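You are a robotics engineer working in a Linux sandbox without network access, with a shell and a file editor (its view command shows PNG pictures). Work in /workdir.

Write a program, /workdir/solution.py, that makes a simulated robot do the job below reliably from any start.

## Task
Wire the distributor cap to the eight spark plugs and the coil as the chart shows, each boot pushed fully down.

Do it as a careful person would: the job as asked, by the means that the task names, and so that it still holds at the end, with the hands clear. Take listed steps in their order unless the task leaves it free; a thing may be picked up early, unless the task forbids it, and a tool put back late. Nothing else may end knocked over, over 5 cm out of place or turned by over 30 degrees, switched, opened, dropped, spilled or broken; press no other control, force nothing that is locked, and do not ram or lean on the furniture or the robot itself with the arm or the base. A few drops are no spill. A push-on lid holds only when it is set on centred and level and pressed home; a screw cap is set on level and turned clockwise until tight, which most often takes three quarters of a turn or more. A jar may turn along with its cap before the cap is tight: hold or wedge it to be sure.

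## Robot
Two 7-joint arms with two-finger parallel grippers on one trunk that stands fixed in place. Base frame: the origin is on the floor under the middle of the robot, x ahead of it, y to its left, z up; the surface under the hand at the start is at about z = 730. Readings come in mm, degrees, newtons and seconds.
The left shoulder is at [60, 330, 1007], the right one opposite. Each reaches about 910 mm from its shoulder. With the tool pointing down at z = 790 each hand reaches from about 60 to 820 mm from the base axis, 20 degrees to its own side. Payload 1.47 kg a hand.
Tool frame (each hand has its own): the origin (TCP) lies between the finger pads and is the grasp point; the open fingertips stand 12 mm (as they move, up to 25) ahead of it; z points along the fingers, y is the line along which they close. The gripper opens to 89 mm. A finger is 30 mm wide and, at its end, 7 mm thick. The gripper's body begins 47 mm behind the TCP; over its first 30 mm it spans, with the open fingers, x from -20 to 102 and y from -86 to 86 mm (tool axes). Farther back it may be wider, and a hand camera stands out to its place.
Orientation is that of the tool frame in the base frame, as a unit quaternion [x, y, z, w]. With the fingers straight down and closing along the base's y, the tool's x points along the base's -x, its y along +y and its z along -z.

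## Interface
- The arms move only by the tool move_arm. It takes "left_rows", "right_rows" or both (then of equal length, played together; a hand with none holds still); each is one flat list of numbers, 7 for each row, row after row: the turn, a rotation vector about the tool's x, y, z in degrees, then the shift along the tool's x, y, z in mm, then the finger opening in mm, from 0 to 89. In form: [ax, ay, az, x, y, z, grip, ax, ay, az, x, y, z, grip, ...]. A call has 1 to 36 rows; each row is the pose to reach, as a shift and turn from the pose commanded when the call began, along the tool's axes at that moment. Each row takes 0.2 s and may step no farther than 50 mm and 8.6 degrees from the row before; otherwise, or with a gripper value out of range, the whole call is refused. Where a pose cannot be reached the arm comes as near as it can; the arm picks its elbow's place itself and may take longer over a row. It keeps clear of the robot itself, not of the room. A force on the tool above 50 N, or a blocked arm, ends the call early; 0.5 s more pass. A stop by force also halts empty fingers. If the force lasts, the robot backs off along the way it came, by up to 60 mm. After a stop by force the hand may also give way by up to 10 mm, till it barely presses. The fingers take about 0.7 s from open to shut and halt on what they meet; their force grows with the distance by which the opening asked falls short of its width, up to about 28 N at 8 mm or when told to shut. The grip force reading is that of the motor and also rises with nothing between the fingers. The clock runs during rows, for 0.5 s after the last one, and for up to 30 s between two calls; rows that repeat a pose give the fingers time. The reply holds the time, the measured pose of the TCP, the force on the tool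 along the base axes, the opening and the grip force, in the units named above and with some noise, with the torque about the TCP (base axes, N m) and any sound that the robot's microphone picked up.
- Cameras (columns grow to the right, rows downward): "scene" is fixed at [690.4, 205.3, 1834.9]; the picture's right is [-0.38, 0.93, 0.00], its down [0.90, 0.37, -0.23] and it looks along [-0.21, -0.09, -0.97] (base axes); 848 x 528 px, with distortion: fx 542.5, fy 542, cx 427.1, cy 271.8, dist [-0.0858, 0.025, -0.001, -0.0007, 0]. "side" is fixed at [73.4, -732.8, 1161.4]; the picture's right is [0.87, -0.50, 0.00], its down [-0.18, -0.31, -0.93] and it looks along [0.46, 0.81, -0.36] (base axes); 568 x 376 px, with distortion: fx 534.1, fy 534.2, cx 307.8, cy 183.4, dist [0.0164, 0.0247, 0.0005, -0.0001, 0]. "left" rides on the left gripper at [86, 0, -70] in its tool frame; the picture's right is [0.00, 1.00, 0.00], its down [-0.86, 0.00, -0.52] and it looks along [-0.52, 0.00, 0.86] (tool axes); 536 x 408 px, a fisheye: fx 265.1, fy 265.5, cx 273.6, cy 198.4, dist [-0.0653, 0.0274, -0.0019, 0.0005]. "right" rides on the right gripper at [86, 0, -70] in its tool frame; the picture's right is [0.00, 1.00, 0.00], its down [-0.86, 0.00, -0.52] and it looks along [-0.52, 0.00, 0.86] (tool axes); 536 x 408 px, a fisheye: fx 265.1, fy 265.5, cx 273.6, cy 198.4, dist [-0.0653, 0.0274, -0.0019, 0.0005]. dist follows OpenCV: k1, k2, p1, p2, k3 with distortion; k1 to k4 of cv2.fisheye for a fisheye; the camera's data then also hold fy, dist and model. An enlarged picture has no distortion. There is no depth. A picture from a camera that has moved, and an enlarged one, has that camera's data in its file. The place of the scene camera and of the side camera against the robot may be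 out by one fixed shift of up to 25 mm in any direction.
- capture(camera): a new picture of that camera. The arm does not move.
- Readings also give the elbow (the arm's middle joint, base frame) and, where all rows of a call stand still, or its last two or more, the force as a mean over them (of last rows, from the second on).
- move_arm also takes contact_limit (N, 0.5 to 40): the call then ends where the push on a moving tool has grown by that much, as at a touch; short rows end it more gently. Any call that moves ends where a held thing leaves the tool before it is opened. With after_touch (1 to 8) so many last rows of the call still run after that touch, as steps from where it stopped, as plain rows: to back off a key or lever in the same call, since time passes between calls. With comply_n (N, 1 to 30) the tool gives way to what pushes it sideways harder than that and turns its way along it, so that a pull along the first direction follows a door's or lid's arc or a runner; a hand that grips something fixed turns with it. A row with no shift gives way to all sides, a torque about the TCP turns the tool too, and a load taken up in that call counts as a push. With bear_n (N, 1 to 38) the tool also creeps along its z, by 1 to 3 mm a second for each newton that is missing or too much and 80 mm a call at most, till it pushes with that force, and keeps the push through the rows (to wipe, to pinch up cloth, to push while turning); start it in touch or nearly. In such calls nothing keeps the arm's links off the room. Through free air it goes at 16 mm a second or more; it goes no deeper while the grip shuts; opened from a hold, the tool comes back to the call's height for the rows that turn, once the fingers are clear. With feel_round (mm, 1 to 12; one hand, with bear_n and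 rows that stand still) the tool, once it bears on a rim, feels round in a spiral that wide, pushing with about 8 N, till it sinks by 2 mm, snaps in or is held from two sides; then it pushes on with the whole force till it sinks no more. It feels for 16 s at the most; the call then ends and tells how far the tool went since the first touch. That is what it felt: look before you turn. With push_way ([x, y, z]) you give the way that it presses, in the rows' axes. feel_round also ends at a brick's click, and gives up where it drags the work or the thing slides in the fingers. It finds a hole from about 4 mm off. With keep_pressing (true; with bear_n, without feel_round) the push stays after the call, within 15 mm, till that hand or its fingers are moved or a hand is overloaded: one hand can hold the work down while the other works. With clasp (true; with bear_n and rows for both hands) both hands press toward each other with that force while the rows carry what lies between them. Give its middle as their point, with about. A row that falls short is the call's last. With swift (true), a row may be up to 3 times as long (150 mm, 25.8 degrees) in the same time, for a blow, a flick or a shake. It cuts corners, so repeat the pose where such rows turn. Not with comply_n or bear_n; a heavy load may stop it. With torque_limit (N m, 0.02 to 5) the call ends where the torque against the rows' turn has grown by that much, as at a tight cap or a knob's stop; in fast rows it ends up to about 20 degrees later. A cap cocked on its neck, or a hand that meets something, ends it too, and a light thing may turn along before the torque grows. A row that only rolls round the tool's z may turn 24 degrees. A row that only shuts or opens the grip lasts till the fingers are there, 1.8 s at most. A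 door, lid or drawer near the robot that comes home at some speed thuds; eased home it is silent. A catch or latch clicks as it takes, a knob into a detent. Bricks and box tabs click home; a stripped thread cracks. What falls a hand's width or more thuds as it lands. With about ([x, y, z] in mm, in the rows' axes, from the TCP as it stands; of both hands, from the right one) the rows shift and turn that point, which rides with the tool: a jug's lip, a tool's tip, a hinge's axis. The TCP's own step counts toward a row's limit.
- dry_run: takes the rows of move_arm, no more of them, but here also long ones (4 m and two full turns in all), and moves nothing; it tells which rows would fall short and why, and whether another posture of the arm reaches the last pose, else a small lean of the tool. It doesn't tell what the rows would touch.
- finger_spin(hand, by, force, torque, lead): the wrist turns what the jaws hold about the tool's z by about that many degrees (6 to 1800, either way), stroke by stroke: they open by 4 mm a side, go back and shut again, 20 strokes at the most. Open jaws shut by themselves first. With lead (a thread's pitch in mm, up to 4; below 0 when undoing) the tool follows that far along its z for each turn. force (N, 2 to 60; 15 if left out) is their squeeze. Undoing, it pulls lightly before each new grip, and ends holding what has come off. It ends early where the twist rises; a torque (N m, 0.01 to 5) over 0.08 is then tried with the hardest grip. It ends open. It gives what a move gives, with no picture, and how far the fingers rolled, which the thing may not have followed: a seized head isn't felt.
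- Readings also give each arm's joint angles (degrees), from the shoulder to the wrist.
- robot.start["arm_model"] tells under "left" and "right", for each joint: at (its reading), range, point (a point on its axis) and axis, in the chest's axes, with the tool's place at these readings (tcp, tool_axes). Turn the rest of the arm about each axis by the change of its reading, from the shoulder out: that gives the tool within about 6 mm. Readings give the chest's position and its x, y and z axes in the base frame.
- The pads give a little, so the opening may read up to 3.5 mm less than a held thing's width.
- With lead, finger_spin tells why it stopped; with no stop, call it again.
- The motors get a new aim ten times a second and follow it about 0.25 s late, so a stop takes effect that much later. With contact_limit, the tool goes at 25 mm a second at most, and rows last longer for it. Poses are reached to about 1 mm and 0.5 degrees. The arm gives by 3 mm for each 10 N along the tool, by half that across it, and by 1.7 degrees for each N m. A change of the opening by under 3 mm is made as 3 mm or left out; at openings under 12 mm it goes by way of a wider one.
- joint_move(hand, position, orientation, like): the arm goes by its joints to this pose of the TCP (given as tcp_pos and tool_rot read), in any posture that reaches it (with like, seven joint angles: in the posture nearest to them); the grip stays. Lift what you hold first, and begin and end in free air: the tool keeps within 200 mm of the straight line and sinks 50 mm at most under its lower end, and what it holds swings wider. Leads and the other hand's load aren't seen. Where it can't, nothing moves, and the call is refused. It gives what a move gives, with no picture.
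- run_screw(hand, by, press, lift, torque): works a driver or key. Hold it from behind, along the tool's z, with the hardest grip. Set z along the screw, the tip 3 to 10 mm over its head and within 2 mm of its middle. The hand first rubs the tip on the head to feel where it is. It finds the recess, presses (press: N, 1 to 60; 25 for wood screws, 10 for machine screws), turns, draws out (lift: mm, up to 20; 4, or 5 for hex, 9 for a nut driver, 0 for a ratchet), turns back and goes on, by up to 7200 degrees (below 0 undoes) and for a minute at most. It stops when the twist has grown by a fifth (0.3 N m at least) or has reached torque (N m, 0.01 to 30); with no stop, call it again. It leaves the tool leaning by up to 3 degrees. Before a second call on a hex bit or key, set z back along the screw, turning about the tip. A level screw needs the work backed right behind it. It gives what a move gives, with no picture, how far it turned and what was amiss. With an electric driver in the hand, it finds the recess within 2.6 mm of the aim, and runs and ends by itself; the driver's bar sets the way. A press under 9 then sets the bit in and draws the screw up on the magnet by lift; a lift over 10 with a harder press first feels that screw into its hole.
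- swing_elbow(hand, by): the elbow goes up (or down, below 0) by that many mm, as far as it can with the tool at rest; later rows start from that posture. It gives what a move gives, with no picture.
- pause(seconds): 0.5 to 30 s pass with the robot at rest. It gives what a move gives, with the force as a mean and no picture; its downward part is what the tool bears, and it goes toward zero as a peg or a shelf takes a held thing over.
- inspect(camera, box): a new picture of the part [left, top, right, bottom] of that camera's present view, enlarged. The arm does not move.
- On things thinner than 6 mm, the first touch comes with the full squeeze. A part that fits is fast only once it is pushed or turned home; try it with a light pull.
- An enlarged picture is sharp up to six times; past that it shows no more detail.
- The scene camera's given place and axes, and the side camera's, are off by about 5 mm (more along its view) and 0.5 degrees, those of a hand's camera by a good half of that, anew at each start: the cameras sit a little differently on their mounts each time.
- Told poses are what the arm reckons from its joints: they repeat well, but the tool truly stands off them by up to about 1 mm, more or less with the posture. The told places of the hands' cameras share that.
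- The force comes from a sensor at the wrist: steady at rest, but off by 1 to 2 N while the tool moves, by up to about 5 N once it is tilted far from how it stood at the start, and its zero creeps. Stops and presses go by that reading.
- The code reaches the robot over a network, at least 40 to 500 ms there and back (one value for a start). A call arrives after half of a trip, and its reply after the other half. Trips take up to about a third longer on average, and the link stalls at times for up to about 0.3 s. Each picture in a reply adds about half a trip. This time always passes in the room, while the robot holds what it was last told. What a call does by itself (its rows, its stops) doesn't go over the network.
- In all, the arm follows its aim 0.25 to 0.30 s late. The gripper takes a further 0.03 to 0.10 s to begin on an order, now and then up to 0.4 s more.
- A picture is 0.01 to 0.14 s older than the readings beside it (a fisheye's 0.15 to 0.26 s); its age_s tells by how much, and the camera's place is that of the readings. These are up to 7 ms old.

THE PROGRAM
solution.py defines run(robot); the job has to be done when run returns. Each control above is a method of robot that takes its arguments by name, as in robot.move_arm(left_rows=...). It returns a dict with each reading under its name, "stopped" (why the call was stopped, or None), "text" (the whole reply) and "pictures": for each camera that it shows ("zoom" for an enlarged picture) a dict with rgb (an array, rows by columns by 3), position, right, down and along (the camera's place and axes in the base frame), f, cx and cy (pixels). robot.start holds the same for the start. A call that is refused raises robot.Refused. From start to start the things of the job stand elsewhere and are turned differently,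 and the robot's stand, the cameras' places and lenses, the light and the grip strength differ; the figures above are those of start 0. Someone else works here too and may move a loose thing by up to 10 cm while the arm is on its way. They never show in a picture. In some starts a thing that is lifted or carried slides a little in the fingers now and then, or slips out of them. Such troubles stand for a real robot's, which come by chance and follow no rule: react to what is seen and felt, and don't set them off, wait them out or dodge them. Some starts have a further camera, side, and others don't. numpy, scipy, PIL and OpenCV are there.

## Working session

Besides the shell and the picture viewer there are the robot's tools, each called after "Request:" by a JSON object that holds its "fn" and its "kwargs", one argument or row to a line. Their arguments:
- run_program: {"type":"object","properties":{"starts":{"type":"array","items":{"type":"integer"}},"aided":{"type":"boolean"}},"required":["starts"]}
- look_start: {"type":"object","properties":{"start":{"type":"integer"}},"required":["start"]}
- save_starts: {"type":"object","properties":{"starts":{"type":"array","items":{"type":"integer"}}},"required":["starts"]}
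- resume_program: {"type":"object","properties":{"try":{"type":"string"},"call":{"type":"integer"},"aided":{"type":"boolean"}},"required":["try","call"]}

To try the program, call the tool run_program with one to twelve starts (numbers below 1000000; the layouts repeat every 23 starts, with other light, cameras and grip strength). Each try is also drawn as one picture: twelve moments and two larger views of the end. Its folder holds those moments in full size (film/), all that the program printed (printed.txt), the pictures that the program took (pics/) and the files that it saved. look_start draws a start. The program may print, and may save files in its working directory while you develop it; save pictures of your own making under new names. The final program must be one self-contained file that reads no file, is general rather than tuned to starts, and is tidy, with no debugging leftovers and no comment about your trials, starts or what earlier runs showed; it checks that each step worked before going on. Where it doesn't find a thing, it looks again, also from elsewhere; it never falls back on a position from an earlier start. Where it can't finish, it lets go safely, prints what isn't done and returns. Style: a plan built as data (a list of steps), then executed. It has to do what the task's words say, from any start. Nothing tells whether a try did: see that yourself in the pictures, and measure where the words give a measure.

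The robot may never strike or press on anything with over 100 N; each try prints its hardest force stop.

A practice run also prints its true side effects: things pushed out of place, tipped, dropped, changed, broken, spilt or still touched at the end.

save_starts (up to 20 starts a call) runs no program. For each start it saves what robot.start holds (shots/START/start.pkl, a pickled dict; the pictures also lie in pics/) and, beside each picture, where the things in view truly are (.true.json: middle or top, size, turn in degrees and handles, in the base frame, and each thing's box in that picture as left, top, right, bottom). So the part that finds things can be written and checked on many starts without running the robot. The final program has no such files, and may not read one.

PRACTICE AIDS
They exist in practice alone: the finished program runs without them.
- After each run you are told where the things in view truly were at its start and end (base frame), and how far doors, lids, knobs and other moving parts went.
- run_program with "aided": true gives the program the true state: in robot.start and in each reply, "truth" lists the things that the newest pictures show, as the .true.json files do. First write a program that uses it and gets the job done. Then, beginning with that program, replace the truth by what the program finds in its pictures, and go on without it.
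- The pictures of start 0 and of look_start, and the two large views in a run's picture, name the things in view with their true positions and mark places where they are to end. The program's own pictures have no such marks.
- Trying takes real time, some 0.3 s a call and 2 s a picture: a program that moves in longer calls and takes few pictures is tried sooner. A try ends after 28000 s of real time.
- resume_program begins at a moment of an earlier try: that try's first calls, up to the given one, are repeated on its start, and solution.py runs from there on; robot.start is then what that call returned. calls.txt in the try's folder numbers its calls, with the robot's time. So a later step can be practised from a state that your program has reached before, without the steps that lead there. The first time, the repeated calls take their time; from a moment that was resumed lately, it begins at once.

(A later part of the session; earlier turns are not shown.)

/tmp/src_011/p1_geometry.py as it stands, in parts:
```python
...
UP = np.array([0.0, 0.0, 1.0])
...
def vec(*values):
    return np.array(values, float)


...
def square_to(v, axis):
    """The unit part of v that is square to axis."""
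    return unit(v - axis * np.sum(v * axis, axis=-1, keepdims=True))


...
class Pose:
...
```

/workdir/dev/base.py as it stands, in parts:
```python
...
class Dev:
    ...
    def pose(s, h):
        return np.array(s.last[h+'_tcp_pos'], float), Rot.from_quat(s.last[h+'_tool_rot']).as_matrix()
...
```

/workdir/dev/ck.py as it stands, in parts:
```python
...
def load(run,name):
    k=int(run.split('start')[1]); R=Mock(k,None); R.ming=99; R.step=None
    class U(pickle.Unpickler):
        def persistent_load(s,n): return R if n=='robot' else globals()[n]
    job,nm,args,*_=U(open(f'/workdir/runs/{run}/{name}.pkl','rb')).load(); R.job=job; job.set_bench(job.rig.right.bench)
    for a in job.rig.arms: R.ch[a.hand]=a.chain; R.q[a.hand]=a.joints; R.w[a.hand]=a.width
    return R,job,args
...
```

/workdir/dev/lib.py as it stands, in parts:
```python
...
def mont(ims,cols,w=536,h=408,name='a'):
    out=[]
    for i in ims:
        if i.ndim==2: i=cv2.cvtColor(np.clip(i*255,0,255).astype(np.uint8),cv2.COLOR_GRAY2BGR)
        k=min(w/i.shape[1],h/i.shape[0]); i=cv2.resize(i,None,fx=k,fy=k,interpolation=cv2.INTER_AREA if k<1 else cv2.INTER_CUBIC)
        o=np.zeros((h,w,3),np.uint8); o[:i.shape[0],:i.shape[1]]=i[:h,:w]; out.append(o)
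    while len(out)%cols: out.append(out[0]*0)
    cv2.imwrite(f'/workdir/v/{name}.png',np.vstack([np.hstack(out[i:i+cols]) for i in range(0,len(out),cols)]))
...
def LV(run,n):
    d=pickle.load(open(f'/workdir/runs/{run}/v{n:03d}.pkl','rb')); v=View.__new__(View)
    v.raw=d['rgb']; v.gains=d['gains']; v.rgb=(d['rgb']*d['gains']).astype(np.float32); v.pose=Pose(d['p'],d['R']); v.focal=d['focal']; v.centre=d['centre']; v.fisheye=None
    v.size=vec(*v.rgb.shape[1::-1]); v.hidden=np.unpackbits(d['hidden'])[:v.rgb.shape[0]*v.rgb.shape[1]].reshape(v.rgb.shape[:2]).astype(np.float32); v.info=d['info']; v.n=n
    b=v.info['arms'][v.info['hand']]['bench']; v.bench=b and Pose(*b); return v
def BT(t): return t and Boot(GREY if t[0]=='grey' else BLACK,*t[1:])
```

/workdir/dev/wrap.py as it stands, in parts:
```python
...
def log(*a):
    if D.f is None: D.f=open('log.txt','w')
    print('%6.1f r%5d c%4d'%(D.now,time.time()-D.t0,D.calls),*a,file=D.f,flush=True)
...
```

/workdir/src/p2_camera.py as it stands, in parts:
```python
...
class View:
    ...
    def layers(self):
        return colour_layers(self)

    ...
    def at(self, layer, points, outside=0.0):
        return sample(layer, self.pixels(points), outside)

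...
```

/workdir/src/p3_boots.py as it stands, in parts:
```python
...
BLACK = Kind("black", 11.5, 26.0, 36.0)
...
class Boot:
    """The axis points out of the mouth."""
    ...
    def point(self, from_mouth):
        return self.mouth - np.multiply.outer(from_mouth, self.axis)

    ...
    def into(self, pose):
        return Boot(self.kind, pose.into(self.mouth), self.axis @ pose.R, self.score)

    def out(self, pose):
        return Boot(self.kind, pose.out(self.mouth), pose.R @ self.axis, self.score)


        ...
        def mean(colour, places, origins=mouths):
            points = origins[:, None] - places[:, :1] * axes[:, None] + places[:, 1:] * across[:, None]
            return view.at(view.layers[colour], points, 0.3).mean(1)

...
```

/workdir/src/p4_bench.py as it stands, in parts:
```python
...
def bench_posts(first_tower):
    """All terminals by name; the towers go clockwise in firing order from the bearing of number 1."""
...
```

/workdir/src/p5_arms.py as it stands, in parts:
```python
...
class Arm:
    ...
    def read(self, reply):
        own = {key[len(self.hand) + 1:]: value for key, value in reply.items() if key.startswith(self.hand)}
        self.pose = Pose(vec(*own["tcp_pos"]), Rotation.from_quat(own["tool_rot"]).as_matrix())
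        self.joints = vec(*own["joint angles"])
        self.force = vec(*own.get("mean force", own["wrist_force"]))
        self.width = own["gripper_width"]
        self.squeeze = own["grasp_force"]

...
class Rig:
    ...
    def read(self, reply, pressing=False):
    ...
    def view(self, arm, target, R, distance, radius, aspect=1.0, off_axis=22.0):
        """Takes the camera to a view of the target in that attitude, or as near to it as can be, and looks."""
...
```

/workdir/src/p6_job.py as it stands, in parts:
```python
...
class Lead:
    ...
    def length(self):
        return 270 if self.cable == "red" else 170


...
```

View /workdir/v/a.png

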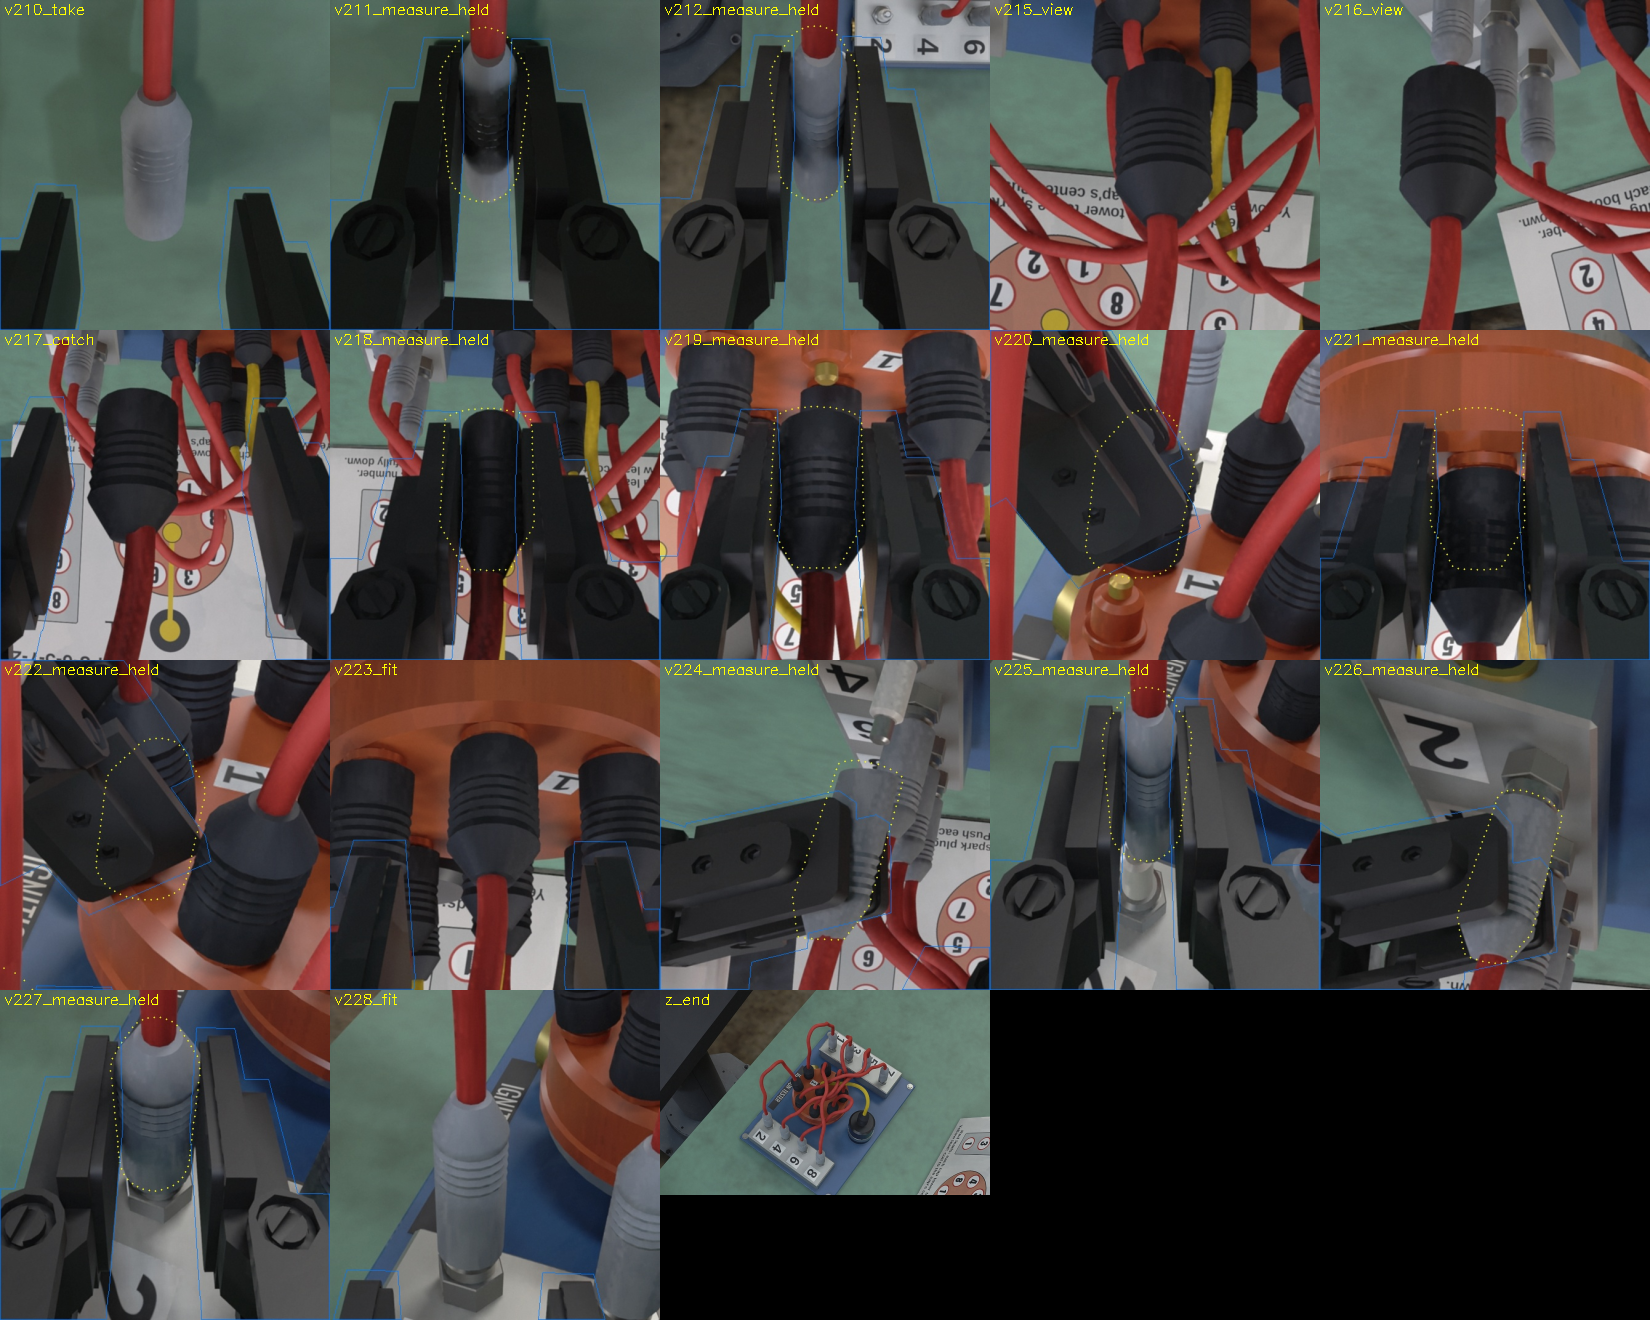

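```bash
cd /workdir && cat > dev/w3.py <<'E'
exec(open('/workdir/dev/lib.py').read())
import re
def neck_slide(view, boot, cable):
    """How far toward its mouth a boot lies from where it is thought to be, going by where its cable begins"""
    neck = boot.point(boot.kind.length)
    facing = square_to(view.pose.p - neck, boot.axis)
    across = np.cross(boot.axis, facing)
    shifts = np.arange(-26, 26.1, 0.5)
    line = neck + 3.5 * facing + shifts[:, None, None] * boot.axis + vec(-1, 0, 1)[:, None] * across
    wire = view.at(view.layers[cable], line, 0.3).mean(1)
    falls = np.lib.stride_tricks.sliding_window_view(wire, 25) @ np.sign(np.arange(12, -13, -1)) / 12
    best = np.argmax(falls * (1 - 0.3 * (shifts[12:-12] / 20) ** 2))
    return shifts[12 + best], falls[best]
def entries(run):
    L=open(f'/workdir/runs/{run}/log.txt').read().splitlines(); st=''; post=None; cable='red'; k=0; out=[]; tr={}
    for l in L:
        m=re.search(r'> (\w+) ?(.*)',l)
        if m:
            if m[1]=='wire': cable=m[2].split()[0]
            if m[1]=='fit': post=m[2].strip()
            if m[1] in('take','hang','catch','fit','push_home'): st=m[1]
        m=re.search(r'TRUTH held (\w+) mid \[(.*?)\] true (.*)',l)
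        if m:
            mid=np.array(m[2].split(),float); T=[np.array(x.split(),float) for x in re.findall(r'\[(.*?)\]',m[3])]; tr[m[1]]=min(T,key=lambda t:np.linalg.norm(t-mid))-mid
        m=re.search(r'look (\d+) (measure_held|fit|catch) (\w+)',l)
        if m: out.append((int(m[1]),m[2],m[3],st,post,cable,tr.get(m[3])))
        if 'look ' in l: tr={}
    return out
if __name__=='__main__':
  R={}
  for d in sorted(glob.glob('/workdir/runs/013_*')):
    run=os.path.basename(d); posts=bench_posts(157.5)
    for n,who,hand,st,post,cable,tr in entries(run):
        if who=='catch': continue
        v=LV(run,n); A=v.info['arms'][hand]
        if who=='fit': b=Boot(posts[post].kind,posts[post].at(posts[post].seat),-UP).out(v.bench); key=('post',b.kind.colour,post[:2] in('co',))
        else:
            if not A['held']: continue
            h=BT(A['held']); b=h.out(Pose(A['p'],A['R']))
            if length(v.info['target']-b.point(12))>5: continue
            key=(st,b.kind.colour,cable=='yellow' and h.axis[0]<0)
        s,q=neck_slide(v,b,cable); R.setdefault(key,[]).append((s,q,run[9:],n,np.nan if tr is None or who=='fit' else tr@h.axis))
  for k in sorted(R):
    a=np.array([(x[0],x[1],x[4]) for x in R[k]]); med=np.median(a[:,0])
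    print(k,len(a),'s pct',np.percentile(a[:,0],[0,5,25,50,75,95,100]),'q',np.percentile(a[:,1],[0,5,50]),'s-true %.1f+-%.1f'%(np.nanmean(a[:,0]-a[:,2]),np.nanstd(a[:,0]-a[:,2])))
    print('     ',[(x[2],x[3],float(x[0]),round(float(x[1]),1),round(float(x[4]),1)) for x in R[k] if abs(x[0]-med)>3.5 or x[1]<.5][:14])
E
python3 dev/w3.py 2>&1 | grep -v Warn
```

```text
  print(k,len(a),'s pct',np.percentile(a[:,0],[0,5,25,50,75,95,100]),'q',np.percentile(a[:,1],[0,5,50]),'s-true %.1f+-%.1f'%(np.nanmean(a[:,0]-a[:,2]),np.nanstd(a[:,0]-a[:,2])))
  var = nanvar(a, axis=axis, dtype=dtype, out=out, ddof=ddof,
('fit', 'black', False) 90 s pct [-18.5   -1.5   -0.38   0.     0.88   1.5    5.  ] q [0.3  0.87 1.  ] s-true -0.3+-0.6
      [('16', 85, 5.0, 1.0, 6.5), ('8', 79, -18.5, 0.3, nan)]
('fit', 'black', np.True_) 11 s pct [-15.5  -13.75  -9.75  -7.    -5.75  -3.5   -3.  ] q [0.85 0.88 0.93] s-true nan+-nan
      [('0', 81, -12.0, 0.9, nan), ('11', 86, -3.0, 0.9, nan), ('15', 82, -15.5, 0.9, nan)]
('fit', 'grey', False) 79 s pct [-5.5  -4.   -3.   -2.5  -1.5  -0.45  1.  ] q [0.7  0.95 1.  ] s-true -2.0+-1.7
      []
('hang', 'black', False) 93 s pct [-1.5 -1.   0.   0.5  0.5  1.2  4.5] q [0.66 0.99 1.  ] s-true -0.3+-0.7
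      [('16', 83, 4.5, 1.0, 6.0)]
('hang', 'black', np.True_) 11 s pct [-17.5  -16.75 -12.5   -8.    -7.25  -4.    -2.  ] q [0.7  0.78 0.94] s-true nan+-nan
      [('0', 68, -13.0, 0.7, nan), ('11', 73, -2.0, 0.9, nan), ('15', 69, -17.5, 0.9, nan), ('16', 54, -16.0, 0.9, nan), ('9', 69, -12.0, 1.0, nan)]
('hang', 'grey', False) 103 s pct [-5.   -3.45 -2.   -1.5  -0.5   0.    1.5 ] q [0.63 0.94 1.  ] s-true -1.3+-1.6
      []
('post', 'black', False) 90 s pct [-13.5  -3.   -1.5  -1.   -0.5   0.5   1.5] q [0.31 0.99 1.  ] s-true nan+-nan
      [('16', 88, -13.5, 0.3, nan)]
('post', 'black', True) 11 s pct [-10.    -9.75  -8.    -6.5   -2.75   1.5    2.  ] q [0.95 0.96 0.99] s-true nan+-nan
      [('11', 89, 0.0, 1.0, nan), ('13', 84, 2.0, 1.0, nan), ('2', 68, 1.0, 1.0, nan)]
('post', 'grey', False) 79 s pct [-16.   -4.   -2.5  -1.5  -1.    0.    1. ] q [0.26 0.64 0.98] s-true nan+-nan
      [('11', 163, -5.5, 0.7, nan), ('16', 195, -16.0, 0.3, nan), ('9', 228, -5.5, 0.5, nan)]
('push_home', 'black', False) 90 s pct [-15.   -1.5  -0.5   0.    0.5   1.    1.5] q [0.33 0.99 1.  ] s-true -0.3+-0.7
      [('16', 87, -9.5, 1.0, -11.1), ('8', 81, 0.5, 0.3, nan), ('9', 221, -15.0, 0.7, -13.4)]
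('push_home', 'black', np.True_) 11 s pct [-12.5  -11.75  -9.    -7.    -4.    -0.75   0.  ] q [0.83 0.85 0.94] s-true nan+-nan
      [('11', 88, -2.0, 0.9, nan), ('14', 91, -11.0, 1.0, nan), ('16', 69, -12.5, 0.9, nan), ('2', 67, -1.5, 1.0, nan), ('8', 87, 0.0, 1.0, nan)]
('push_home', 'grey', False) 79 s pct [-5.   -3.5  -2.5  -2.   -1.5  -0.45  0.5 ] q [0.83 0.97 1.  ] s-true -1.7+-1.5
      []
('take', 'black', np.True_) 11 s pct [-18.5  -16.5  -13.    -9.    -8.5   -4.75  -2.  ] q [0.73 0.78 0.89] s-true nan+-nan
      [('11', 72, -2.0, 0.9, nan), ('15', 68, -18.5, 0.9, nan), ('16', 53, -14.5, 0.9, nan), ('9', 68, -14.0, 1.0, nan)]
('take', 'grey', False) 85 s pct [-15.5  -2.5  -2.   -1.5  -1.   -0.5   4. ] q [0.3  0.96 1.  ] s-true -1.3+-2.8
      [('14', 200, -15.5, 0.3, 1.3), ('2', 74, 4.0, 1.0, -0.1)]
```

```bash
cd /workdir && awk '/> fit tower 2/,/RESULT/' runs/013_start9/log.txt | grep -v "move_arm\|look" | cut -c1-190; awk '/> fit tower 5/,/RESULT/' runs/013_start16/log.txt | grep -v "move_arm\|look" | cut -c1-190; python3 - <<'E'
import subprocess,cv2,numpy as np,glob
ims=[]
for r,n in [('16',82),('16',83),('16',85),('16',86),('16',87),('16',88),('8',79),('8',81),('16',195),('14',200),('11',163),('15',82)]:
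    f=glob.glob(f'/workdir/runs/013_start{r}/v{n:03d}_*.jpg')[0]; i=cv2.resize(cv2.imread(f),(300,300)); cv2.putText(i,f'{r} {n}',(4,14),0,.5,(0,255,255),1); ims.append(i)
cv2.imwrite('/workdir/v/a.png',np.vstack([np.hstack(ims[:6]),np.hstack(ims[6:])]))
E
```

```text
1204.7 r 3296 c 811 > fit tower 2
1206.0 r 3308 c 814 > enter tower 2
1209.3 r 3321 c 816    enter tower 2 0 0 False [-0.45  0.43 -3.23] [-0.1  0.2  0.2] 22.8
1212.2 r 3335 c 817    wall tower 2 1 False 7.1 [ 6.2   2.83 -3.86] [-1.5 -0.5 -0.1] 22.8
1216.8 r 3355 c 818    wall tower 2 -1 False -7.2 [-7.15 -2.18 -3.83] [0.1 0.1 0.2] 22.8
1220.6 r 3373 c 820    wall tower 2 1 False 7.5 [-2.62  7.81 -2.84] [ 0.1 -0.6  0.6] 22.8
1225.4 r 3391 c 821    wall tower 2 -1 False -7.6 [ 2.25 -6.37 -2.93] [-0.8  0.7  0.6] 22.8
1226.3 r 3395 c 822    CENTRE tower 2 along -0.8 across 0.7 [-1.05  0.38 -3.53] [-0.3  0.2 -0.5]
1226.3 r 3395 c 822 > push_home tower 2
1227.2 r 3398 c 823    press tower 2 lag [ 0.04 -0.16 -0.5 ] at [-1.17  0.57 90.97] [-0.5  0.3  0.3] tilt [0. 0. 0.] 22.8 
1228.2 r 3402 c 824    press tower 2 lag [-0.76 -0.5  -1.4 ] at [-0.45  1.05 87.9 ] [0.2 0.8 1.4] tilt [-0.02 -0.11  0.1 ] 22.8 
1229.1 r 3406 c 825    press tower 2 lag [-0.92  0.26 -4.8 ] at [-0.06  0.51 87.37] [-0.8  2.2  6.7] tilt [ 0.01 -0.36  0.11] 22.8 
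1230.0 r 3411 c 826    press tower 2 lag [-2.18  0.2  -5.9 ] at [ 1.12  1.15 84.54] [ 0.4  3.  10.2] tilt [ 0.01 -0.62  0.22] 22.8 
1231.0 r 3415 c 827    press tower 2 lag [-2.2  0.6 -9.4] at [ 1.11  1.16 83.96] [-0.9  3.  14.5] tilt [-0.17 -0.39 -0.07] 22.8 
1232.0 r 3419 c 828    press tower 2 lag [ -2.38   1.2  -12.9 ] at [ 1.24  1.21 83.54] [-3.6  6.1 22.5] tilt [-0.17 -0.64  0.05] 22.8 
1232.9 r 3424 c 829    press tower 2 lag [ -3.1    2.42 -16.8 ] at [ 1.17  1.17 83.4 ] [-3.2  5.9 28.9] tilt [-0.15 -0.5  -0.07] 22.8 
1233.9 r 3428 c 830    press tower 2 lag [ -3.74   3.5  -20.7 ] at [ 1.37  1.25 83.4 ] [-4.2  7.  35.6] tilt [-0.21 -0.87 -0.1 ] 22.8 
1234.8 r 3433 c 831    press tower 2 lag [ -4.88   4.9  -23.1 ] at [ 1.41  1.23 83.16] [-2.6  4.9 36.8] tilt [-0.31 -0.41  0.01] 22.8 
1235.8 r 3438 c 832    press tower 2 lag [ -4.5    5.98 -17.5 ] at [ 0.56  0.86 75.05] [ 1.7 -0.1 25.1] tilt [-0.39 -0.38 -0.51] 22.8 
1236.8 r 3442 c 833    press tower 2 lag [ -4.36   6.26 -21.3 ] at [ 0.51  0.92 74.77] [-1.   2.  32.4] tilt [0. 0. 0.] 22.8 
1237.8 r 3447 c 834    press tower 2 lag [ -4.56   6.66 -23.5 ] at [ 0.64  0.96 74.54] [-2.3  3.3 36.2] tilt [-0.   -0.26  0.11] 22.8 
1238.7 r 3451 c 835    press tower 2 lag [ -4.72   7.32 -20.2 ] at [ 0.15  0.53 68.58] [-0.3  0.2 29.8] tilt [-0.61  0.17 -0.07] 22.8 
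1239.7 r 3456 c 836    press tower 2 lag [ -4.78   7.36 -24.1 ] at [ 0.22  0.55 68.52] [-2.3  4.1 38.3] tilt [-0.59  0.03 -0.06] 22.8 
1240.6 r 3461 c 837    press tower 2 lag [ -5.24   8.28 -26.6 ] at [ 0.27  0.54 68.55] [-2.2  4.5 41.8] tilt [-0.5  -0.07  0.08] 22.8 
1241.6 r 3467 c 839     TRUTH held left mid [-5.29 -0.37 21.05] true [-26.03 -34.54  19.12] [-23.53  34.66  17.46]
1241.6 r 3469 c 840     TRUTH held left mid [-5.29 -0.37 21.05] true [-26.03 -34.54  19.12] [-23.53  34.66  17.46]
1241.6 r 3469 c 840 RESULT tower 2 False [  0.15   0.56 -12.42]
 419.0 r  924 c 283 > fit tower 5
 420.0 r  929 c 285     TRUTH held left mid [-3.09  0.37 21.34] true [-4.2  -0.1  22.77]
 420.0 r  929 c 285     TRUTH held right mid [-5.45 -0.19 21.34] true [-6.26 -0.16 29.9 ]
 420.0 r  931 c 286     TRUTH held left mid [-3.09  0.37 21.34] true [-4.2  -0.1  22.77]
 420.0 r  931 c 286     TRUTH held right mid [-5.45 -0.19 21.34] true [-6.26 -0.16 29.9 ]
 420.0 r  931 c 286 > enter tower 5
 422.6 r  942 c 288    enter tower 5 0 0 True [ 1.33 -0.82  0.73] [ 1.7 -0.8 -0.6] 22.1
 425.5 r  951 c 291    enter tower 5 -2.5 0 True [-1.67  0.63  3.  ] [-0.1 -0.2  0.9] 22.1
 428.8 r  965 c 294    enter tower 5 2.5 0 False [ 2.73 -0.51 -3.4 ] [ 0.1 -0.3  0.6] 22.1
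 430.4 r  969 c 295    wall tower 5 1 True 0.8 [ 3.5  -0.83 -3.7 ] [-0.2  0.1  0.4] 22.1
 432.2 r  976 c 296    wall tower 5 -1 True -2.1 [ 0.62 -1.21 -3.2 ] [-0.7 -0.8  1.1] 22.1
 434.7 r  984 c 298    wall tower 5 1 True 0.4 [ 1.96 -0.99 -3.49] [-0.1 -0.6  0.9] 21.6
 435.8 r  987 c 299    wall tower 5 -1 True -0.1 [ 1.98 -1.1  -3.37] [-0.7  0.   0.2] 21.6
 436.6 r  989 c 300    CENTRE tower 5 along 1.8 across -0.9 [ 1.85 -1.11 -3.37] [-0.6 -0.1  0.2]
 436.6 r  989 c 300 > push_home tower 5
 437.4 r  990 c 301    press tower 5 lag [-0.22 -0.02 -3.8 ] at [ 2.09 -1.1  94.51] [-2.6 -2.   7. ] tilt [ 0.01 -0.25 -0.11] 21.6 
 438.3 r  992 c 302    press tower 5 lag [-1.94 -0.12 -6.7 ] at [ 3.53 -1.2  93.52] [-2.5 -3.4 11.8] tilt [-0.05 -0.61 -0.  ] 21.6 
 439.2 r  996 c 303    press tower 5 lag [-3.74 -0.6  -9.8 ] at [ 4.78 -1.07 92.58] [ 1.2 -1.8 14.1] tilt [ 0.18 -0.52  0.06] 21.6 
 440.0 r  999 c 304    press tower 5 lag [ -4.6   -0.86 -12.7 ] at [ 5.94 -1.08 91.51] [ 0.8 -2.9 19.2] tilt [ 0.09 -0.62 -0.08] 21.6 
 440.8 r 1003 c 305    press tower 5 lag [ -5.44  -1.54 -15.7 ] at [ 7.01 -1.04 90.56] [ 1.9 -2.7 22. ] tilt [-0.28 -0.74 -0.08] 21.6 
 441.6 r 1005 c 306    press tower 5 lag [ -5.36  -3.08 -19.1 ] at [ 7.13  0.22 89.95] [-1.1 -3.6 28.6] tilt [ 0.02 -0.73  0.14] 22.1 
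 442.4 r 1008 c 307    press tower 5 lag [ -5.68  -4.5  -22.6 ] at [ 7.21  0.85 89.49] [-2.  -3.6 33.7] tilt [-0.07 -0.87 -0.01] 22.1 
 443.2 r 1010 c 308    press tower 5 lag [ -6.18  -5.62 -24.8 ] at [ 7.1   1.38 89.11] [-2.  -2.8 36.7] tilt [ 0.2  -0.63 -0.04] 22.1 
 444.1 r 1012 c 309    press tower 5 lag [ -6.68  -6.48 -27.1 ] at [ 7.23  1.69 88.95] [-2.8 -2.4 39.4] tilt [ 0.23 -0.78 -0.16] 22.1 
 444.9 r 1016 c 310    press tower 5 lag [ -7.24  -7.06 -29.5 ] at [ 7.15  1.76 88.81] [-1.5 -1.5 41.6] tilt [-0.01 -0.62  0.25] 22.3 
 445.7 r 1018 c 311    press tower 5 lag [ -7.34  -7.06 -30.8 ] at [ 6.8   1.43 87.51] [-2.6 -3.2 43.3] tilt [-0.01 -0.25  0.36] 22.8 
 446.5 r 1023 c 313     TRUTH held left mid [-3.09  0.37 21.34] true [-4.02  0.11 22.65]
 446.5 r 1023 c 313     TRUTH held right mid [-5.45 -0.19 21.34] true [-14.74  -0.21  17.94]
 446.5 r 1025 c 314     TRUTH held left mid [-3.09  0.37 21.34] true [-4.02  0.11 22.65]
 446.5 r 1025 c 314     TRUTH held right mid [-5.45 -0.19 21.34] true [-18.07   0.06  16.58]
 446.5 r 1025 c 314 RESULT tower 5 False [ 4.74 -0.61 -2.79]
```

View /workdir/v/a.png

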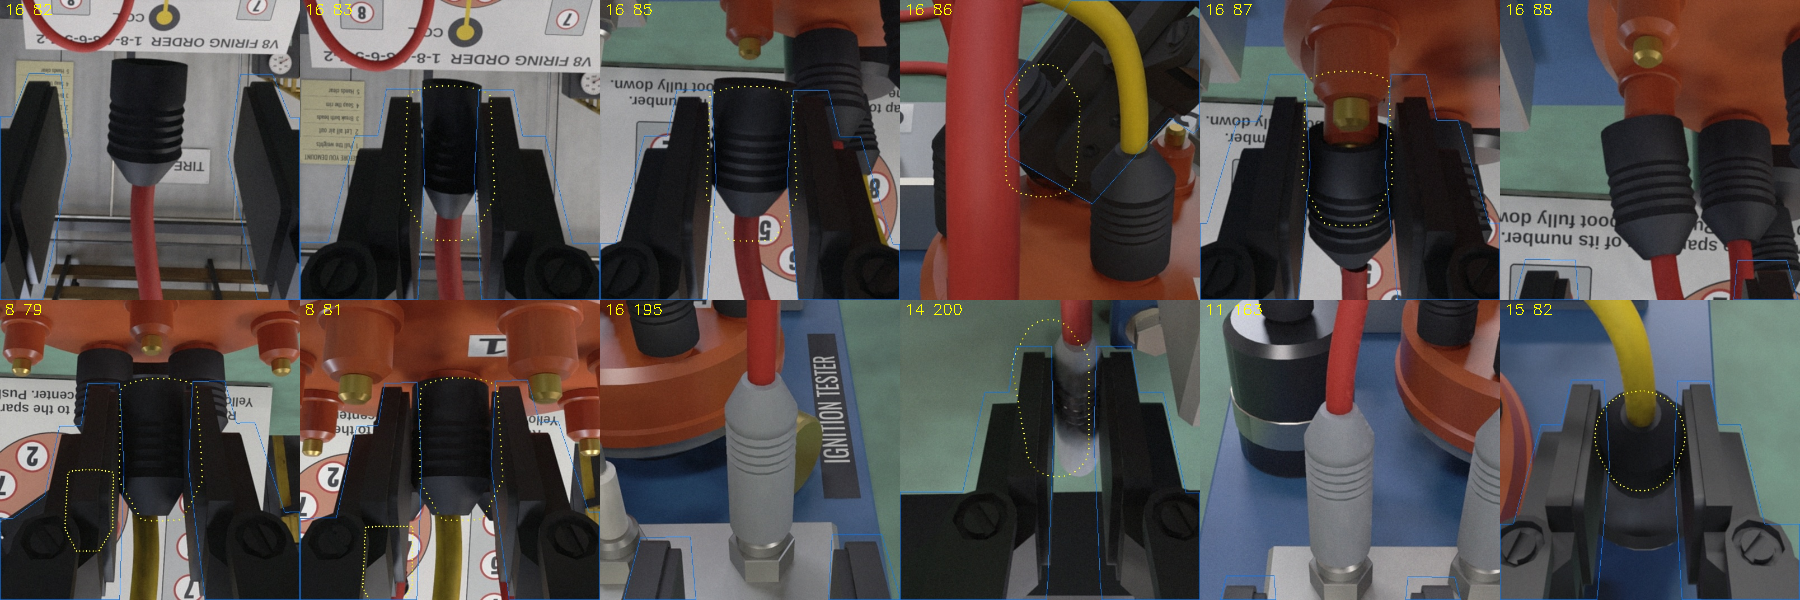

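```bash
cd /workdir && ls runs/013_start9 | grep -v "^v[0-9]\|^f[0-9]\|^ck\|^fit" ; ls runs/013_start9/pics | tail -5; python3 - <<'E'
exec(open('/workdir/dev/w3.py').read().split("if __name__")[0])
import json
posts=bench_posts(157.5)
for n,who,hand,st,post,cable,tr in entries('013_start9'):
    if who=='fit':
        v=LV('013_start9',n); b=Boot(posts[post].kind,posts[post].at(posts[post].seat),-UP).out(v.bench); print(post,neck_slide(v,b,cable),end='; ')
E=v.bench
for f in sorted(glob.glob('/workdir/runs/013_start9/pics/*.true.json'))[-8:]:
    t=json.load(open(f)); t=t if isinstance(t,list) else t['things']
    print(os.path.basename(f),[(x['name'][:7],E.into(x['centre']).round().tolist(),x.get('tilt')) for x in t if 'boot' in x['name']])
E
```

```text
calls.txt
film
film.png
log.txt
pics
printed.txt
s_centre.jpg
s_tower1.jpg
s_tower2.jpg
s_tower3.jpg
s_tower4.jpg
s_tower5.jpg
s_tower6.jpg
s_tower7.jpg
s_tower8.jpg
solution.py
z_end.jpg
954_zoom.png
957_scene.json
957_scene.png
958_zoom.json
958_zoom.png
tower 6 (np.float64(-3.0), np.float64(0.9999383988139622)); plug 6 (np.float64(-2.0), np.float64(0.9610189968672813)); tower 3 (np.float64(-0.5), np.float64(0.9999591823275296)); plug 3 (np.float64(-0.5), np.float64(0.999964812662777)); centre (np.float64(-3.0), np.float64(0.9950979442516351)); coil (np.float64(-6.5), np.float64(0.9852847632612528)); tower 5 (np.float64(-2.0), np.float64(0.9999905111368435)); plug 5 (np.float64(-0.5), np.float64(0.999882334173653)); tower 4 (np.float64(-1.0), np.float64(0.9999875988281323)); plug 4 (np.float64(-3.0), np.float64(0.9075161708086293)); tower 7 (np.float64(-2.0), np.float64(0.9999135489945464)); plug 7 (np.float64(-1.0), np.float64(0.9915383164877957)); tower 8 (np.float64(-0.5), np.float64(0.999938299406646)); plug 8 (np.float64(-1.5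), np.float64(0.991442311833301)); tower 1 (np.float64(-0.5), np.float64(0.9999833240822795)); plug 1 (np.float64(-1.0), np.float64(0.9882348920526548)); tower 2 (np.float64(-1.0), np.float64(0.99988931791025)); plug 2 (np.float64(-5.5), np.float64(0.4649218152641386)); 
```

```bash
cd /workdir && awk '/> fit tower 4/,/RESULT/' runs/013_start9/log.txt | grep -v "move_arm\|look" | cut -c18-190; python3 - <<'E'
import glob,re,numpy as np
np.set_printoptions(precision=1,suppress=True,linewidth=200)
W={}
for d in sorted(glob.glob('/workdir/runs/013_*')):
    cur=[];pr=[]
    for l in open(d+'/log.txt'):
        m=re.search(r'wall (\w+ ?\d?) (-?1) (\w+) (\S+)',l)
        if m: cur.append((m[3]=='True',float(m[4])))
        m=re.search(r'press .*? at \[(.*?)\] \[(.*?)\]',l)
        if m: pr.append((float(m[1].split()[-1]),float(m[2].split()[-1]),'snap' in l))
        m=re.search(r'RESULT (\w+ ?\d?)',l)
        if m:
            if len(cur)==4:
                i=next((i for i,p in enumerate(pr) if p[2]),None)
                W.setdefault(m[1][:2],[]).append((cur[0][1]-cur[1][1],cur[2][1]-cur[3][1],sum(c[0] for c in cur),pr[i-1][0] if i else np.nan,pr[i][0] if i else np.nan,d[-7:]+m[1]))
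            cur=[];pr=[]
for k,v in W.items():
    a=np.array([x[:5] for x in v],float); print(k,len(a)); print(np.nanpercentile(a,[0,5,25,50,75,95,100],axis=0).T); print([(x[5],x[2],round(x[0]),round(x[1])) for x in v if x[2]<4])
E
```

```text
33 > fit tower 4
35     TRUTH held left mid [-5.52 -0.11 21.42] true [-5.72 -0.11 21.8 ]
35     TRUTH held right mid [-3.89 -0.77 20.74] true [-4.38  0.82 20.43]
36     TRUTH held left mid [-5.52 -0.11 21.42] true [-4.9  -0.2  21.23]
36     TRUTH held right mid [-3.89 -0.77 20.74] true [-4.38  0.82 20.43]
36 > enter tower 4
38    enter tower 4 0 0 False [-0.11 -0.07 -3.15] [ 0.  -0.2 -0.1] 22.8
39    wall tower 4 1 True 5.0 [ 4.91 -0.02 -3.45] [-0.5  0.3 -0.1] 22.8
40    wall tower 4 -1 True -3.5 [-3.62 -0.01 -2.55] [ 0.3  0.  -0.4] 22.8
42    wall tower 4 1 True 4.6 [ 0.75  4.93 -3.55] [-0.1 -0.9 -0.1] 22.8
43    wall tower 4 -1 True -4.3 [ 0.75 -3.94 -3.55] [ 0.3  1.2 -0.1] 22.8
44    CENTRE tower 4 along 0.5 across -0.0 [ 0.49 -0.02 -3.55] [ 0.  -0.1 -0.5]
44 > push_home tower 4
45    press tower 4 lag [-0.1  -0.42 -0.2 ] at [ 0.55  0.48 90.65] [0.3 1.3 1.6] tilt [ 0.07 -0.    0.14] 22.8 
46    press tower 4 lag [-0.14 -0.36 -2.7 ] at [ 0.78  0.68 89.22] [-1.6  2.6  6.2] tilt [ 0.1  -0.26  0.03] 22.8 
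47    press tower 4 lag [-0.36  0.06 -5.5 ] at [ 0.74  0.46 88.06] [-2.   2.6 10. ] tilt [-0.28 -0.35 -0.32] 22.8 
48    press tower 4 lag [-0.86  0.78 -8.3 ] at [ 0.91  0.54 86.89] [-4.2  4.5 15.7] tilt [-0.09 -0.47  0.22] 22.8 
49    press tower 4 lag [-1.4   1.48 -8.2 ] at [ 0.48  0.44 82.73] [-1.2  1.1 12.1] tilt [-0.27 -0.24 -0.32] 22.8 heard: snap
50    press tower 4 lag [ -1.54   1.8  -12.  ] at [ 0.51  0.41 82.59] [-2.5  3.2 17.7] tilt [-0.17 -0.46 -0.29] 22.8 
51    press tower 4 lag [ -1.84   2.54 -15.8 ] at [ 0.52  0.49 82.5 ] [-3.9  3.4 23.9] tilt [-0.11 -0.83  0.22] 22.8 
52    press tower 4 lag [ -2.62   3.32 -19.8 ] at [ 0.53  0.39 82.5 ] [-5.5  4.4 30.3] tilt [-0.11 -0.83  0.22] 22.8 
54     TRUTH held left mid [-5.52 -0.11 21.42] true [-4.82 -0.46 22.21]
54     TRUTH held right mid [-3.89 -0.77 20.74] true [-4.22 -0.13 19.99]
55     TRUTH held left mid [-5.52 -0.11 21.42] true [-4.82 -0.46 22.21]
55     TRUTH held right mid [-3.89 -0.77 20.74] true [-4.19  0.87 20.06]
55 RESULT tower 4 True [0.42 0.48 1.5 ]
to 79
[[ 2.9  7.4  8.4  8.6  8.9 10.9 14.3]
 [ 0.5  5.8  8.4  8.7  9.1  9.8 15.1]
 [ 0.   3.   4.   4.   4.   4.   4. ]
 [82.1 83.8 85.5 86.6 87.  87.6 88.8]
 [79.1 80.3 81.5 82.4 82.8 83.6 85. ]]
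[('_start0tower 3', 3, 8, 9), ('_start0tower 2', 3, 9, 9), ('start11tower 5', 3, 8, 7), ('start12tower 4', 3, 9, 8), ('start13tower 3', 3, 9, 9), ('start14tower 8', 3, 7, 8), ('start15tower 3', 3, 9, 9), ('start15tower 4', 2, 9, 9), ('start16tower 7', 3, 11, 9), ('_start8tower 5', 3, 8, 8), ('_start8tower 4', 1, 14, 13), ('_start8tower 2', 3, 9, 12), ('_start9tower 2', 0, 14, 15)]
pl 79
[[ 2.4  3.6  4.1  4.7  5.   5.3  7.3]
 [ 4.4  4.9  5.1  5.2  5.4  5.6  5.7]
 [ 3.   4.   4.   4.   4.   4.   4. ]
 [63.8 65.3 67.  68.7 70.1 71.6 72.5]
 [60.2 61.6 62.2 63.6 64.4 65.9 67.4]]
[('start16plug 7', 3, 7, 5)]
ce 11
[[ 7.6  7.8  8.5  8.7  9.1 11.8 14.4]
 [ 0.1  4.3  8.8  9.   9.2 11.2 13. ]
 [ 2.   2.5  3.   4.   4.   4.   4. ]
 [82.3 83.4 85.5 86.8 87.1 87.3 87.4]
 [80.  80.6 81.5 82.2 82.6 83.2 83.3]]
[('_start0centre ', 2, 9, 13), ('start13centre ', 3, 8, 9), ('start14centre ', 3, 14, 9), ('_start8centre ', 3, 8, 9)]
co 11
[[ 0.1  2.9  6.8  8.2  9.3 12.7 15.1]
 [ 0.2  2.6  7.8  8.5 10.2 11.7 11.9]
 [ 2.   2.5  3.   4.   4.   4.   4. ]
 [81.6 81.9 83.3 85.  86.3 89.  89.4]
 [77.7 78.3 80.6 82.1 83.8 85.  85.2]]
[('start11coil ', 2, 15, 12), ('start12coil ', 3, 10, 10), ('start14coil ', 3, 9, 11), ('_start3coil ', 3, 10, 10), ('_start8coil ', 3, 7, 8)]
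```

```bash
cd /workdir && awk '/> fit tower 2/,/> fit plug 2/' runs/013_start9/log.txt | grep "move_arm" | cut -c18-170; sed -n 815,845p runs/013_start9/calls.txt | cut -c1-200; grep -i -n "boot" runs/013_start9/printed.txt | head
```

```text
12   move_arm l p[434 -22 872] q[ 36  11  18 127 -57  44 -69] F[-1  0  0] w21.3 n2 
15   move_arm l p[433 -21 863] q[ 36  12  17 127 -58  44 -68] F[-1  0  0] w22.8 n1 
16   move_arm l p[433 -21 856] q[ 36  12  17 127 -59  43 -67] F[-1  0  0] w22.8 n5 
17   move_arm l p[440 -19 856] q[ 36  13  17 126 -59  43 -67] F[-2 -1  0] w22.8 n11 
18   move_arm l p[426 -23 856] q[ 37  12  18 127 -59  44 -66] F[0 0 0] w22.8 n19 
19   move_arm l p[433 -20 857] q[ 36  12  17 127 -59  43 -67] F[-1  0  0] w22.8 n1 
20   move_arm l p[432 -13 857] q[ 36  11  17 128 -59  42 -66] F[ 0 -1  1] w22.8 n11 
21   move_arm l p[435 -28 857] q[ 36  14  18 125 -59  44 -67] F[-1  0  1] w22.8 n20 
22   move_arm l p[432 -21 856] q[ 36  12  17 127 -59  43 -66] F[-1  0  0] w22.8 n1 
23   move_arm l p[432 -20 853] q[ 36  13  17 127 -59  43 -66] F[-1  0  0] w22.8 n1 
24   move_arm l p[433 -20 850] q[ 36  13  17 127 -60  43 -65] F[0 0 2] w22.8 n1 
25   move_arm l p[433 -21 849] q[ 36  14  17 127 -61  43 -65] F[-1  2  7] w22.8 n1 
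26   move_arm l p[434 -20 846] q[ 36  14  17 127 -62  43 -64] F[ 0  3 10] w22.8 n1 
27   move_arm l p[434 -20 846] q[ 36  14  17 127 -61  42 -64] F[-2  3 15] w22.8 n1 
28   move_arm l p[434 -20 845] q[ 36  14  17 127 -62  42 -64] F[-4  6 23] w22.8 n1 
29   move_arm l p[434 -20 845] q[ 36  14  17 127 -62  42 -64] F[-4  6 29] w22.8 n1 
30   move_arm l p[434 -20 845] q[ 36  14  17 127 -62  42 -63] F[-5  7 36] w22.8 n1 
31   move_arm l p[435 -20 845] q[ 36  14  17 127 -62  42 -64] F[-3  4 37] w22.8 n1 
32   move_arm l p[434 -20 837] q[ 36  15  16 127 -63  41 -63] F[ 1  0 25] w22.8 n1 
33   move_arm l p[434 -20 836] q[ 36  15  17 127 -62  42 -63] F[-2  2 32] w22.8 n1 
34   move_arm l p[434 -20 836] q[ 36  15  17 127 -62  42 -63] F[-3  3 36] w22.8 n1 
35   move_arm l p[434 -20 830] q[ 36  16  16 127 -63  41 -62] F[-1  0 30] w22.8 n1 
36   move_arm l p[434 -20 830] q[ 36  16  16 127 -63  41 -62] F[-3  4 38] w22.8 n1 
37   move_arm l p[434 -20 830] q[ 36  16  16 127 -63  41 -62] F[-3  4 42] w22.8 n1 
38   move_arm l p[434 -20 830] q[ 36  16  16 127 -63  41 -62] F[0 1 2] w22.8 n1 
41   move_arm l p[434 -20 830] q[ 36  16  16 127 -64  41 -62] F[-1  0  0] w30.0 n1 
42   move_arm l p[394 -30 888] q[ 38   6  21 129 -53  47 -68] F[-1  0  0] w30.0 n4 
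815 1207.6 s move_arm
816 1209.3 s move_arm
817 1212.2 s move_arm
818 1216.8 s move_arm
819 1217.7 s move_arm
820 1220.6 s move_arm
821 1225.4 s move_arm
822 1226.3 s move_arm
823 1227.2 s move_arm
824 1228.2 s move_arm
825 1229.1 s move_arm
826 1230.0 s move_arm
827 1231.0 s move_arm
828 1232.0 s move_arm
829 1232.9 s move_arm
830 1233.9 s move_arm
831 1234.8 s move_arm
832 1235.8 s move_arm
833 1236.8 s move_arm
834 1237.8 s move_arm
835 1238.7 s move_arm
836 1239.7 s move_arm
837 1240.6 s move_arm
838 1241.6 s move_arm
839 1241.7 s inspect
840 1242.0 s inspect
841 1243.2 s move_arm
842 1244.8 s move_arm
843 1245.0 s inspect
844 1246.2 s move_arm
845 1246.4 s inspect
1:tower 1 to plug 1: the hanging boot does not show clearly
```

```bash
cd /workdir && python3 - <<'E'
import glob,re,numpy as np
rows=[]
for d in sorted(glob.glob('/workdir/runs/013_*')):
    cur=[];pr=[]
    for l in open(d+'/log.txt'):
        m=re.search(r'wall (\w+ ?\d?) (-?1) (\w+) (\S+) \[(.*?)\]',l)
        if m: cur.append((m[3]=='True',float(m[4]),float(m[5].split()[-1])))
        m=re.search(r'press .*? at \[(.*?)\] \[(.*?)\]',l)
        if m: pr.append((float(m[1].split()[-1]),float(m[2].split()[-1]),'snap' in l))
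        m=re.search(r'RESULT (\w+ ?\d?)',l)
        if m:
            if len(cur)==4 and m[1][:2] in('to','ce'):
                i=next((i for i,p in enumerate(pr) if p[2]),None)
                rows.append((pr[-1][0],cur[0][1]-cur[1][1],cur[2][1]-cur[3][1],''.join('TF'[not c[0]] for c in cur),np.mean([c[2] for c in cur]),pr[i-1][1] if i else 0,d[-7:]+' '+m[1]))
            cur=[];pr=[]
for r in sorted(rows):
    if r[3]!='TTTT' or r[0]<80.6 or r[0]>83.3 or min(r[1:3])<7: print('final %.1f play %.1f %.1f %s depth %.1f F %.0f %s'%r)
E
awk '/> fit tower 4/,/RESULT/' runs/013_start8/log.txt | grep -v "move_arm\|look\|TRUTH" | cut -c18-190
```

```text
final 68.5 play 14.3 15.1 FFFF depth -3.4 F 0 _start9 tower 2
final 78.9 play 11.4 9.0 FTTT depth -4.0 F 14 start16 tower 7
final 79.0 play 9.0 11.6 FTTT depth -3.8 F 20 _start8 tower 2
final 79.0 play 13.7 13.3 FTFF depth -2.3 F 14 _start8 tower 4
final 79.3 play 14.4 8.9 FTTT depth -2.7 F 12 start14 centre 
final 79.8 play 8.8 9.0 TTTT depth -3.3 F 22 _start0 tower 8
final 79.8 play 10.8 9.8 TTTT depth -3.1 F 12 _start8 tower 8
final 79.9 play 9.2 13.0 FTTF depth -2.9 F 12 _start0 centre 
final 80.0 play 11.3 8.6 TTTT depth -3.3 F 12 start12 tower 5
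final 80.6 play 10.9 9.2 TTTT depth -2.8 F 19 start11 tower 6
final 80.6 play 8.0 9.0 FTTT depth -3.8 F 17 _start0 tower 3
final 80.7 play 8.6 9.2 FTTT depth -3.3 F 25 _start0 tower 2
final 81.4 play 7.9 9.3 TTFT depth -2.6 F 12 _start8 centre 
final 81.9 play 7.6 9.4 TTFT depth -3.7 F 17 start13 centre 
final 82.0 play 8.7 8.3 TFTT depth -3.6 F 17 start12 tower 4
final 82.1 play 8.1 5.3 TTTT depth -4.2 F 20 start11 tower 3
final 82.2 play 8.4 8.5 FTTT depth -3.4 F 11 _start8 tower 5
final 82.4 play 9.3 8.7 FTTT depth -3.2 F 20 start15 tower 3
final 82.5 play 8.7 8.7 FTTT depth -3.7 F 22 start13 tower 3
final 82.5 play 7.7 6.9 TTTT depth -3.8 F 14 start14 tower 4
final 82.6 play 7.7 6.0 TTTT depth -3.4 F 11 _start3 tower 3
final 82.6 play 8.8 1.2 TTTT depth -3.1 F 20 start13 tower 6
final 82.7 play 8.4 7.0 FTTT depth -3.8 F 13 start11 tower 5
final 82.8 play 8.9 9.0 FTTF depth -3.1 F 21 start15 tower 4
final 82.9 play 7.4 2.2 TTTT depth -4.4 F 24 start12 tower 6
final 83.0 play 7.5 6.3 TTTT depth -3.7 F 40 start13 tower 2
final 83.2 play 8.6 0.1 TTTT depth -3.0 F 21 start16 centre 
final 83.3 play 6.8 5.9 TTTT depth -3.7 F 20 start14 tower 6
final 83.4 play 6.2 6.0 TTTT depth -3.5 F 12 start12 tower 2
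final 84.4 play 7.4 8.0 FTTT depth -3.3 F 13 start14 tower 8
final 87.5 play 2.9 0.5 TTTT depth -3.4 F 0 start16 tower 5
55 > fit tower 4
58 > enter tower 4
60    enter tower 4 0 0 False [ 0.18 -0.32 -1.98] [0.1 0.2 0.2] 22.7
61    wall tower 4 1 False 7.8 [ 8.01 -0.24 -2.78] [-0.2  0.2  0.5] 22.7
62    wall tower 4 -1 True -5.9 [-5.69  0.01 -1.77] [0.3 0.1 0.5] 22.7
64    wall tower 4 1 False 6.7 [ 0.59  6.33 -2.24] [ 0.3 -2.1  1.1] 22.7
65    wall tower 4 -1 False -6.6 [ 0.65 -6.68 -2.55] [-0.1  0.6  1. ] 22.7
66    CENTRE tower 4 along 0.5 across -0.4 [ 0.59 -0.34 -3.28] [0.  0.  0.2]
66 > push_home tower 4
67    press tower 4 lag [-1.   0.6 -0.4] at [ 1.69 -0.73 91.12] [-0.1 -0.3  0.4] tilt [-0.03  0.    0.11] 22.7 
68    press tower 4 lag [-0.92  0.04 -0.6 ] at [ 1.49 -0.2  87.32] [-1.   1.   1.6] tilt [ 0.11 -0.01  0.03] 22.7 
69    press tower 4 lag [-1.12  0.24 -3.5 ] at [ 1.62 -0.25 86.29] [-1.6  1.8  5.6] tilt [-0.06 -0.21  0.11] 22.7 
70    press tower 4 lag [-1.24  0.5  -6.6 ] at [ 1.36 -0.25 85.36] [-2.5  3.  10.7] tilt [-0.19 -0.09  0.19] 22.7 
71    press tower 4 lag [-1.64  1.4  -9.  ] at [ 1.4  -0.64 83.81] [-3.9  4.2 14.3] tilt [-0.28 -0.23  0.03] 22.7 
72    press tower 4 lag [-2.32  1.94 -9.2 ] at [ 1.43 -0.42 80.11] [-0.1  0.7 12.1] tilt [-0.42 -0.54  0.01] 22.7 heard: snap
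73    press tower 4 lag [ -2.34   2.48 -12.2 ] at [ 1.42 -0.54 79.06] [-2.   2.5 16.3] tilt [ 0.06 -0.48  0.04] 22.7 
74    press tower 4 lag [ -2.74   2.98 -16.2 ] at [ 1.37 -0.61 79.03] [-3.3  3.7 23.3] tilt [-0.07 -0.36  0.11] 22.7 
75    press tower 4 lag [ -3.3    3.72 -20.1 ] at [ 1.4  -0.69 79.  ] [-4.   4.4 29.1] tilt [-0.2  -0.56  0.08] 22.7 
78 RESULT tower 4 True [ 1.37 -0.72 -1.95]
```

```bash
cd /workdir && python3 - <<'E'
exec(open('/workdir/dev/w3.py').read().split("if __name__")[0])
posts=bench_posts(157.5); ims=[]
for s in (9,0,3,8,11,12,13,15):
    run=f'013_start{s}'; E=entries(run)
    for i,(n,who,hand,st,post,cable,tr) in enumerate(E):
        if who=='fit' and post=='tower 2':
            v=LV(run,n); r=[]
            for p in ('tower 2','tower 1','tower 7'):
                b=Boot(BLACK,posts[p].at(81),-UP).out(v.bench); r.append(neck_slide(v,b,cable)[0])
            im=bgr(v); im=cv2.resize((255*(im/255)**.7).astype(np.uint8),(440,440),interpolation=cv2.INTER_CUBIC); cv2.putText(im,f'{s} {r[0]} {r[1]} {r[2]}',(4,16),0,.6,(0,255,255),1); ims.append(im)
mont(ims,4,440,440)
E
```

```text
(no output)
```

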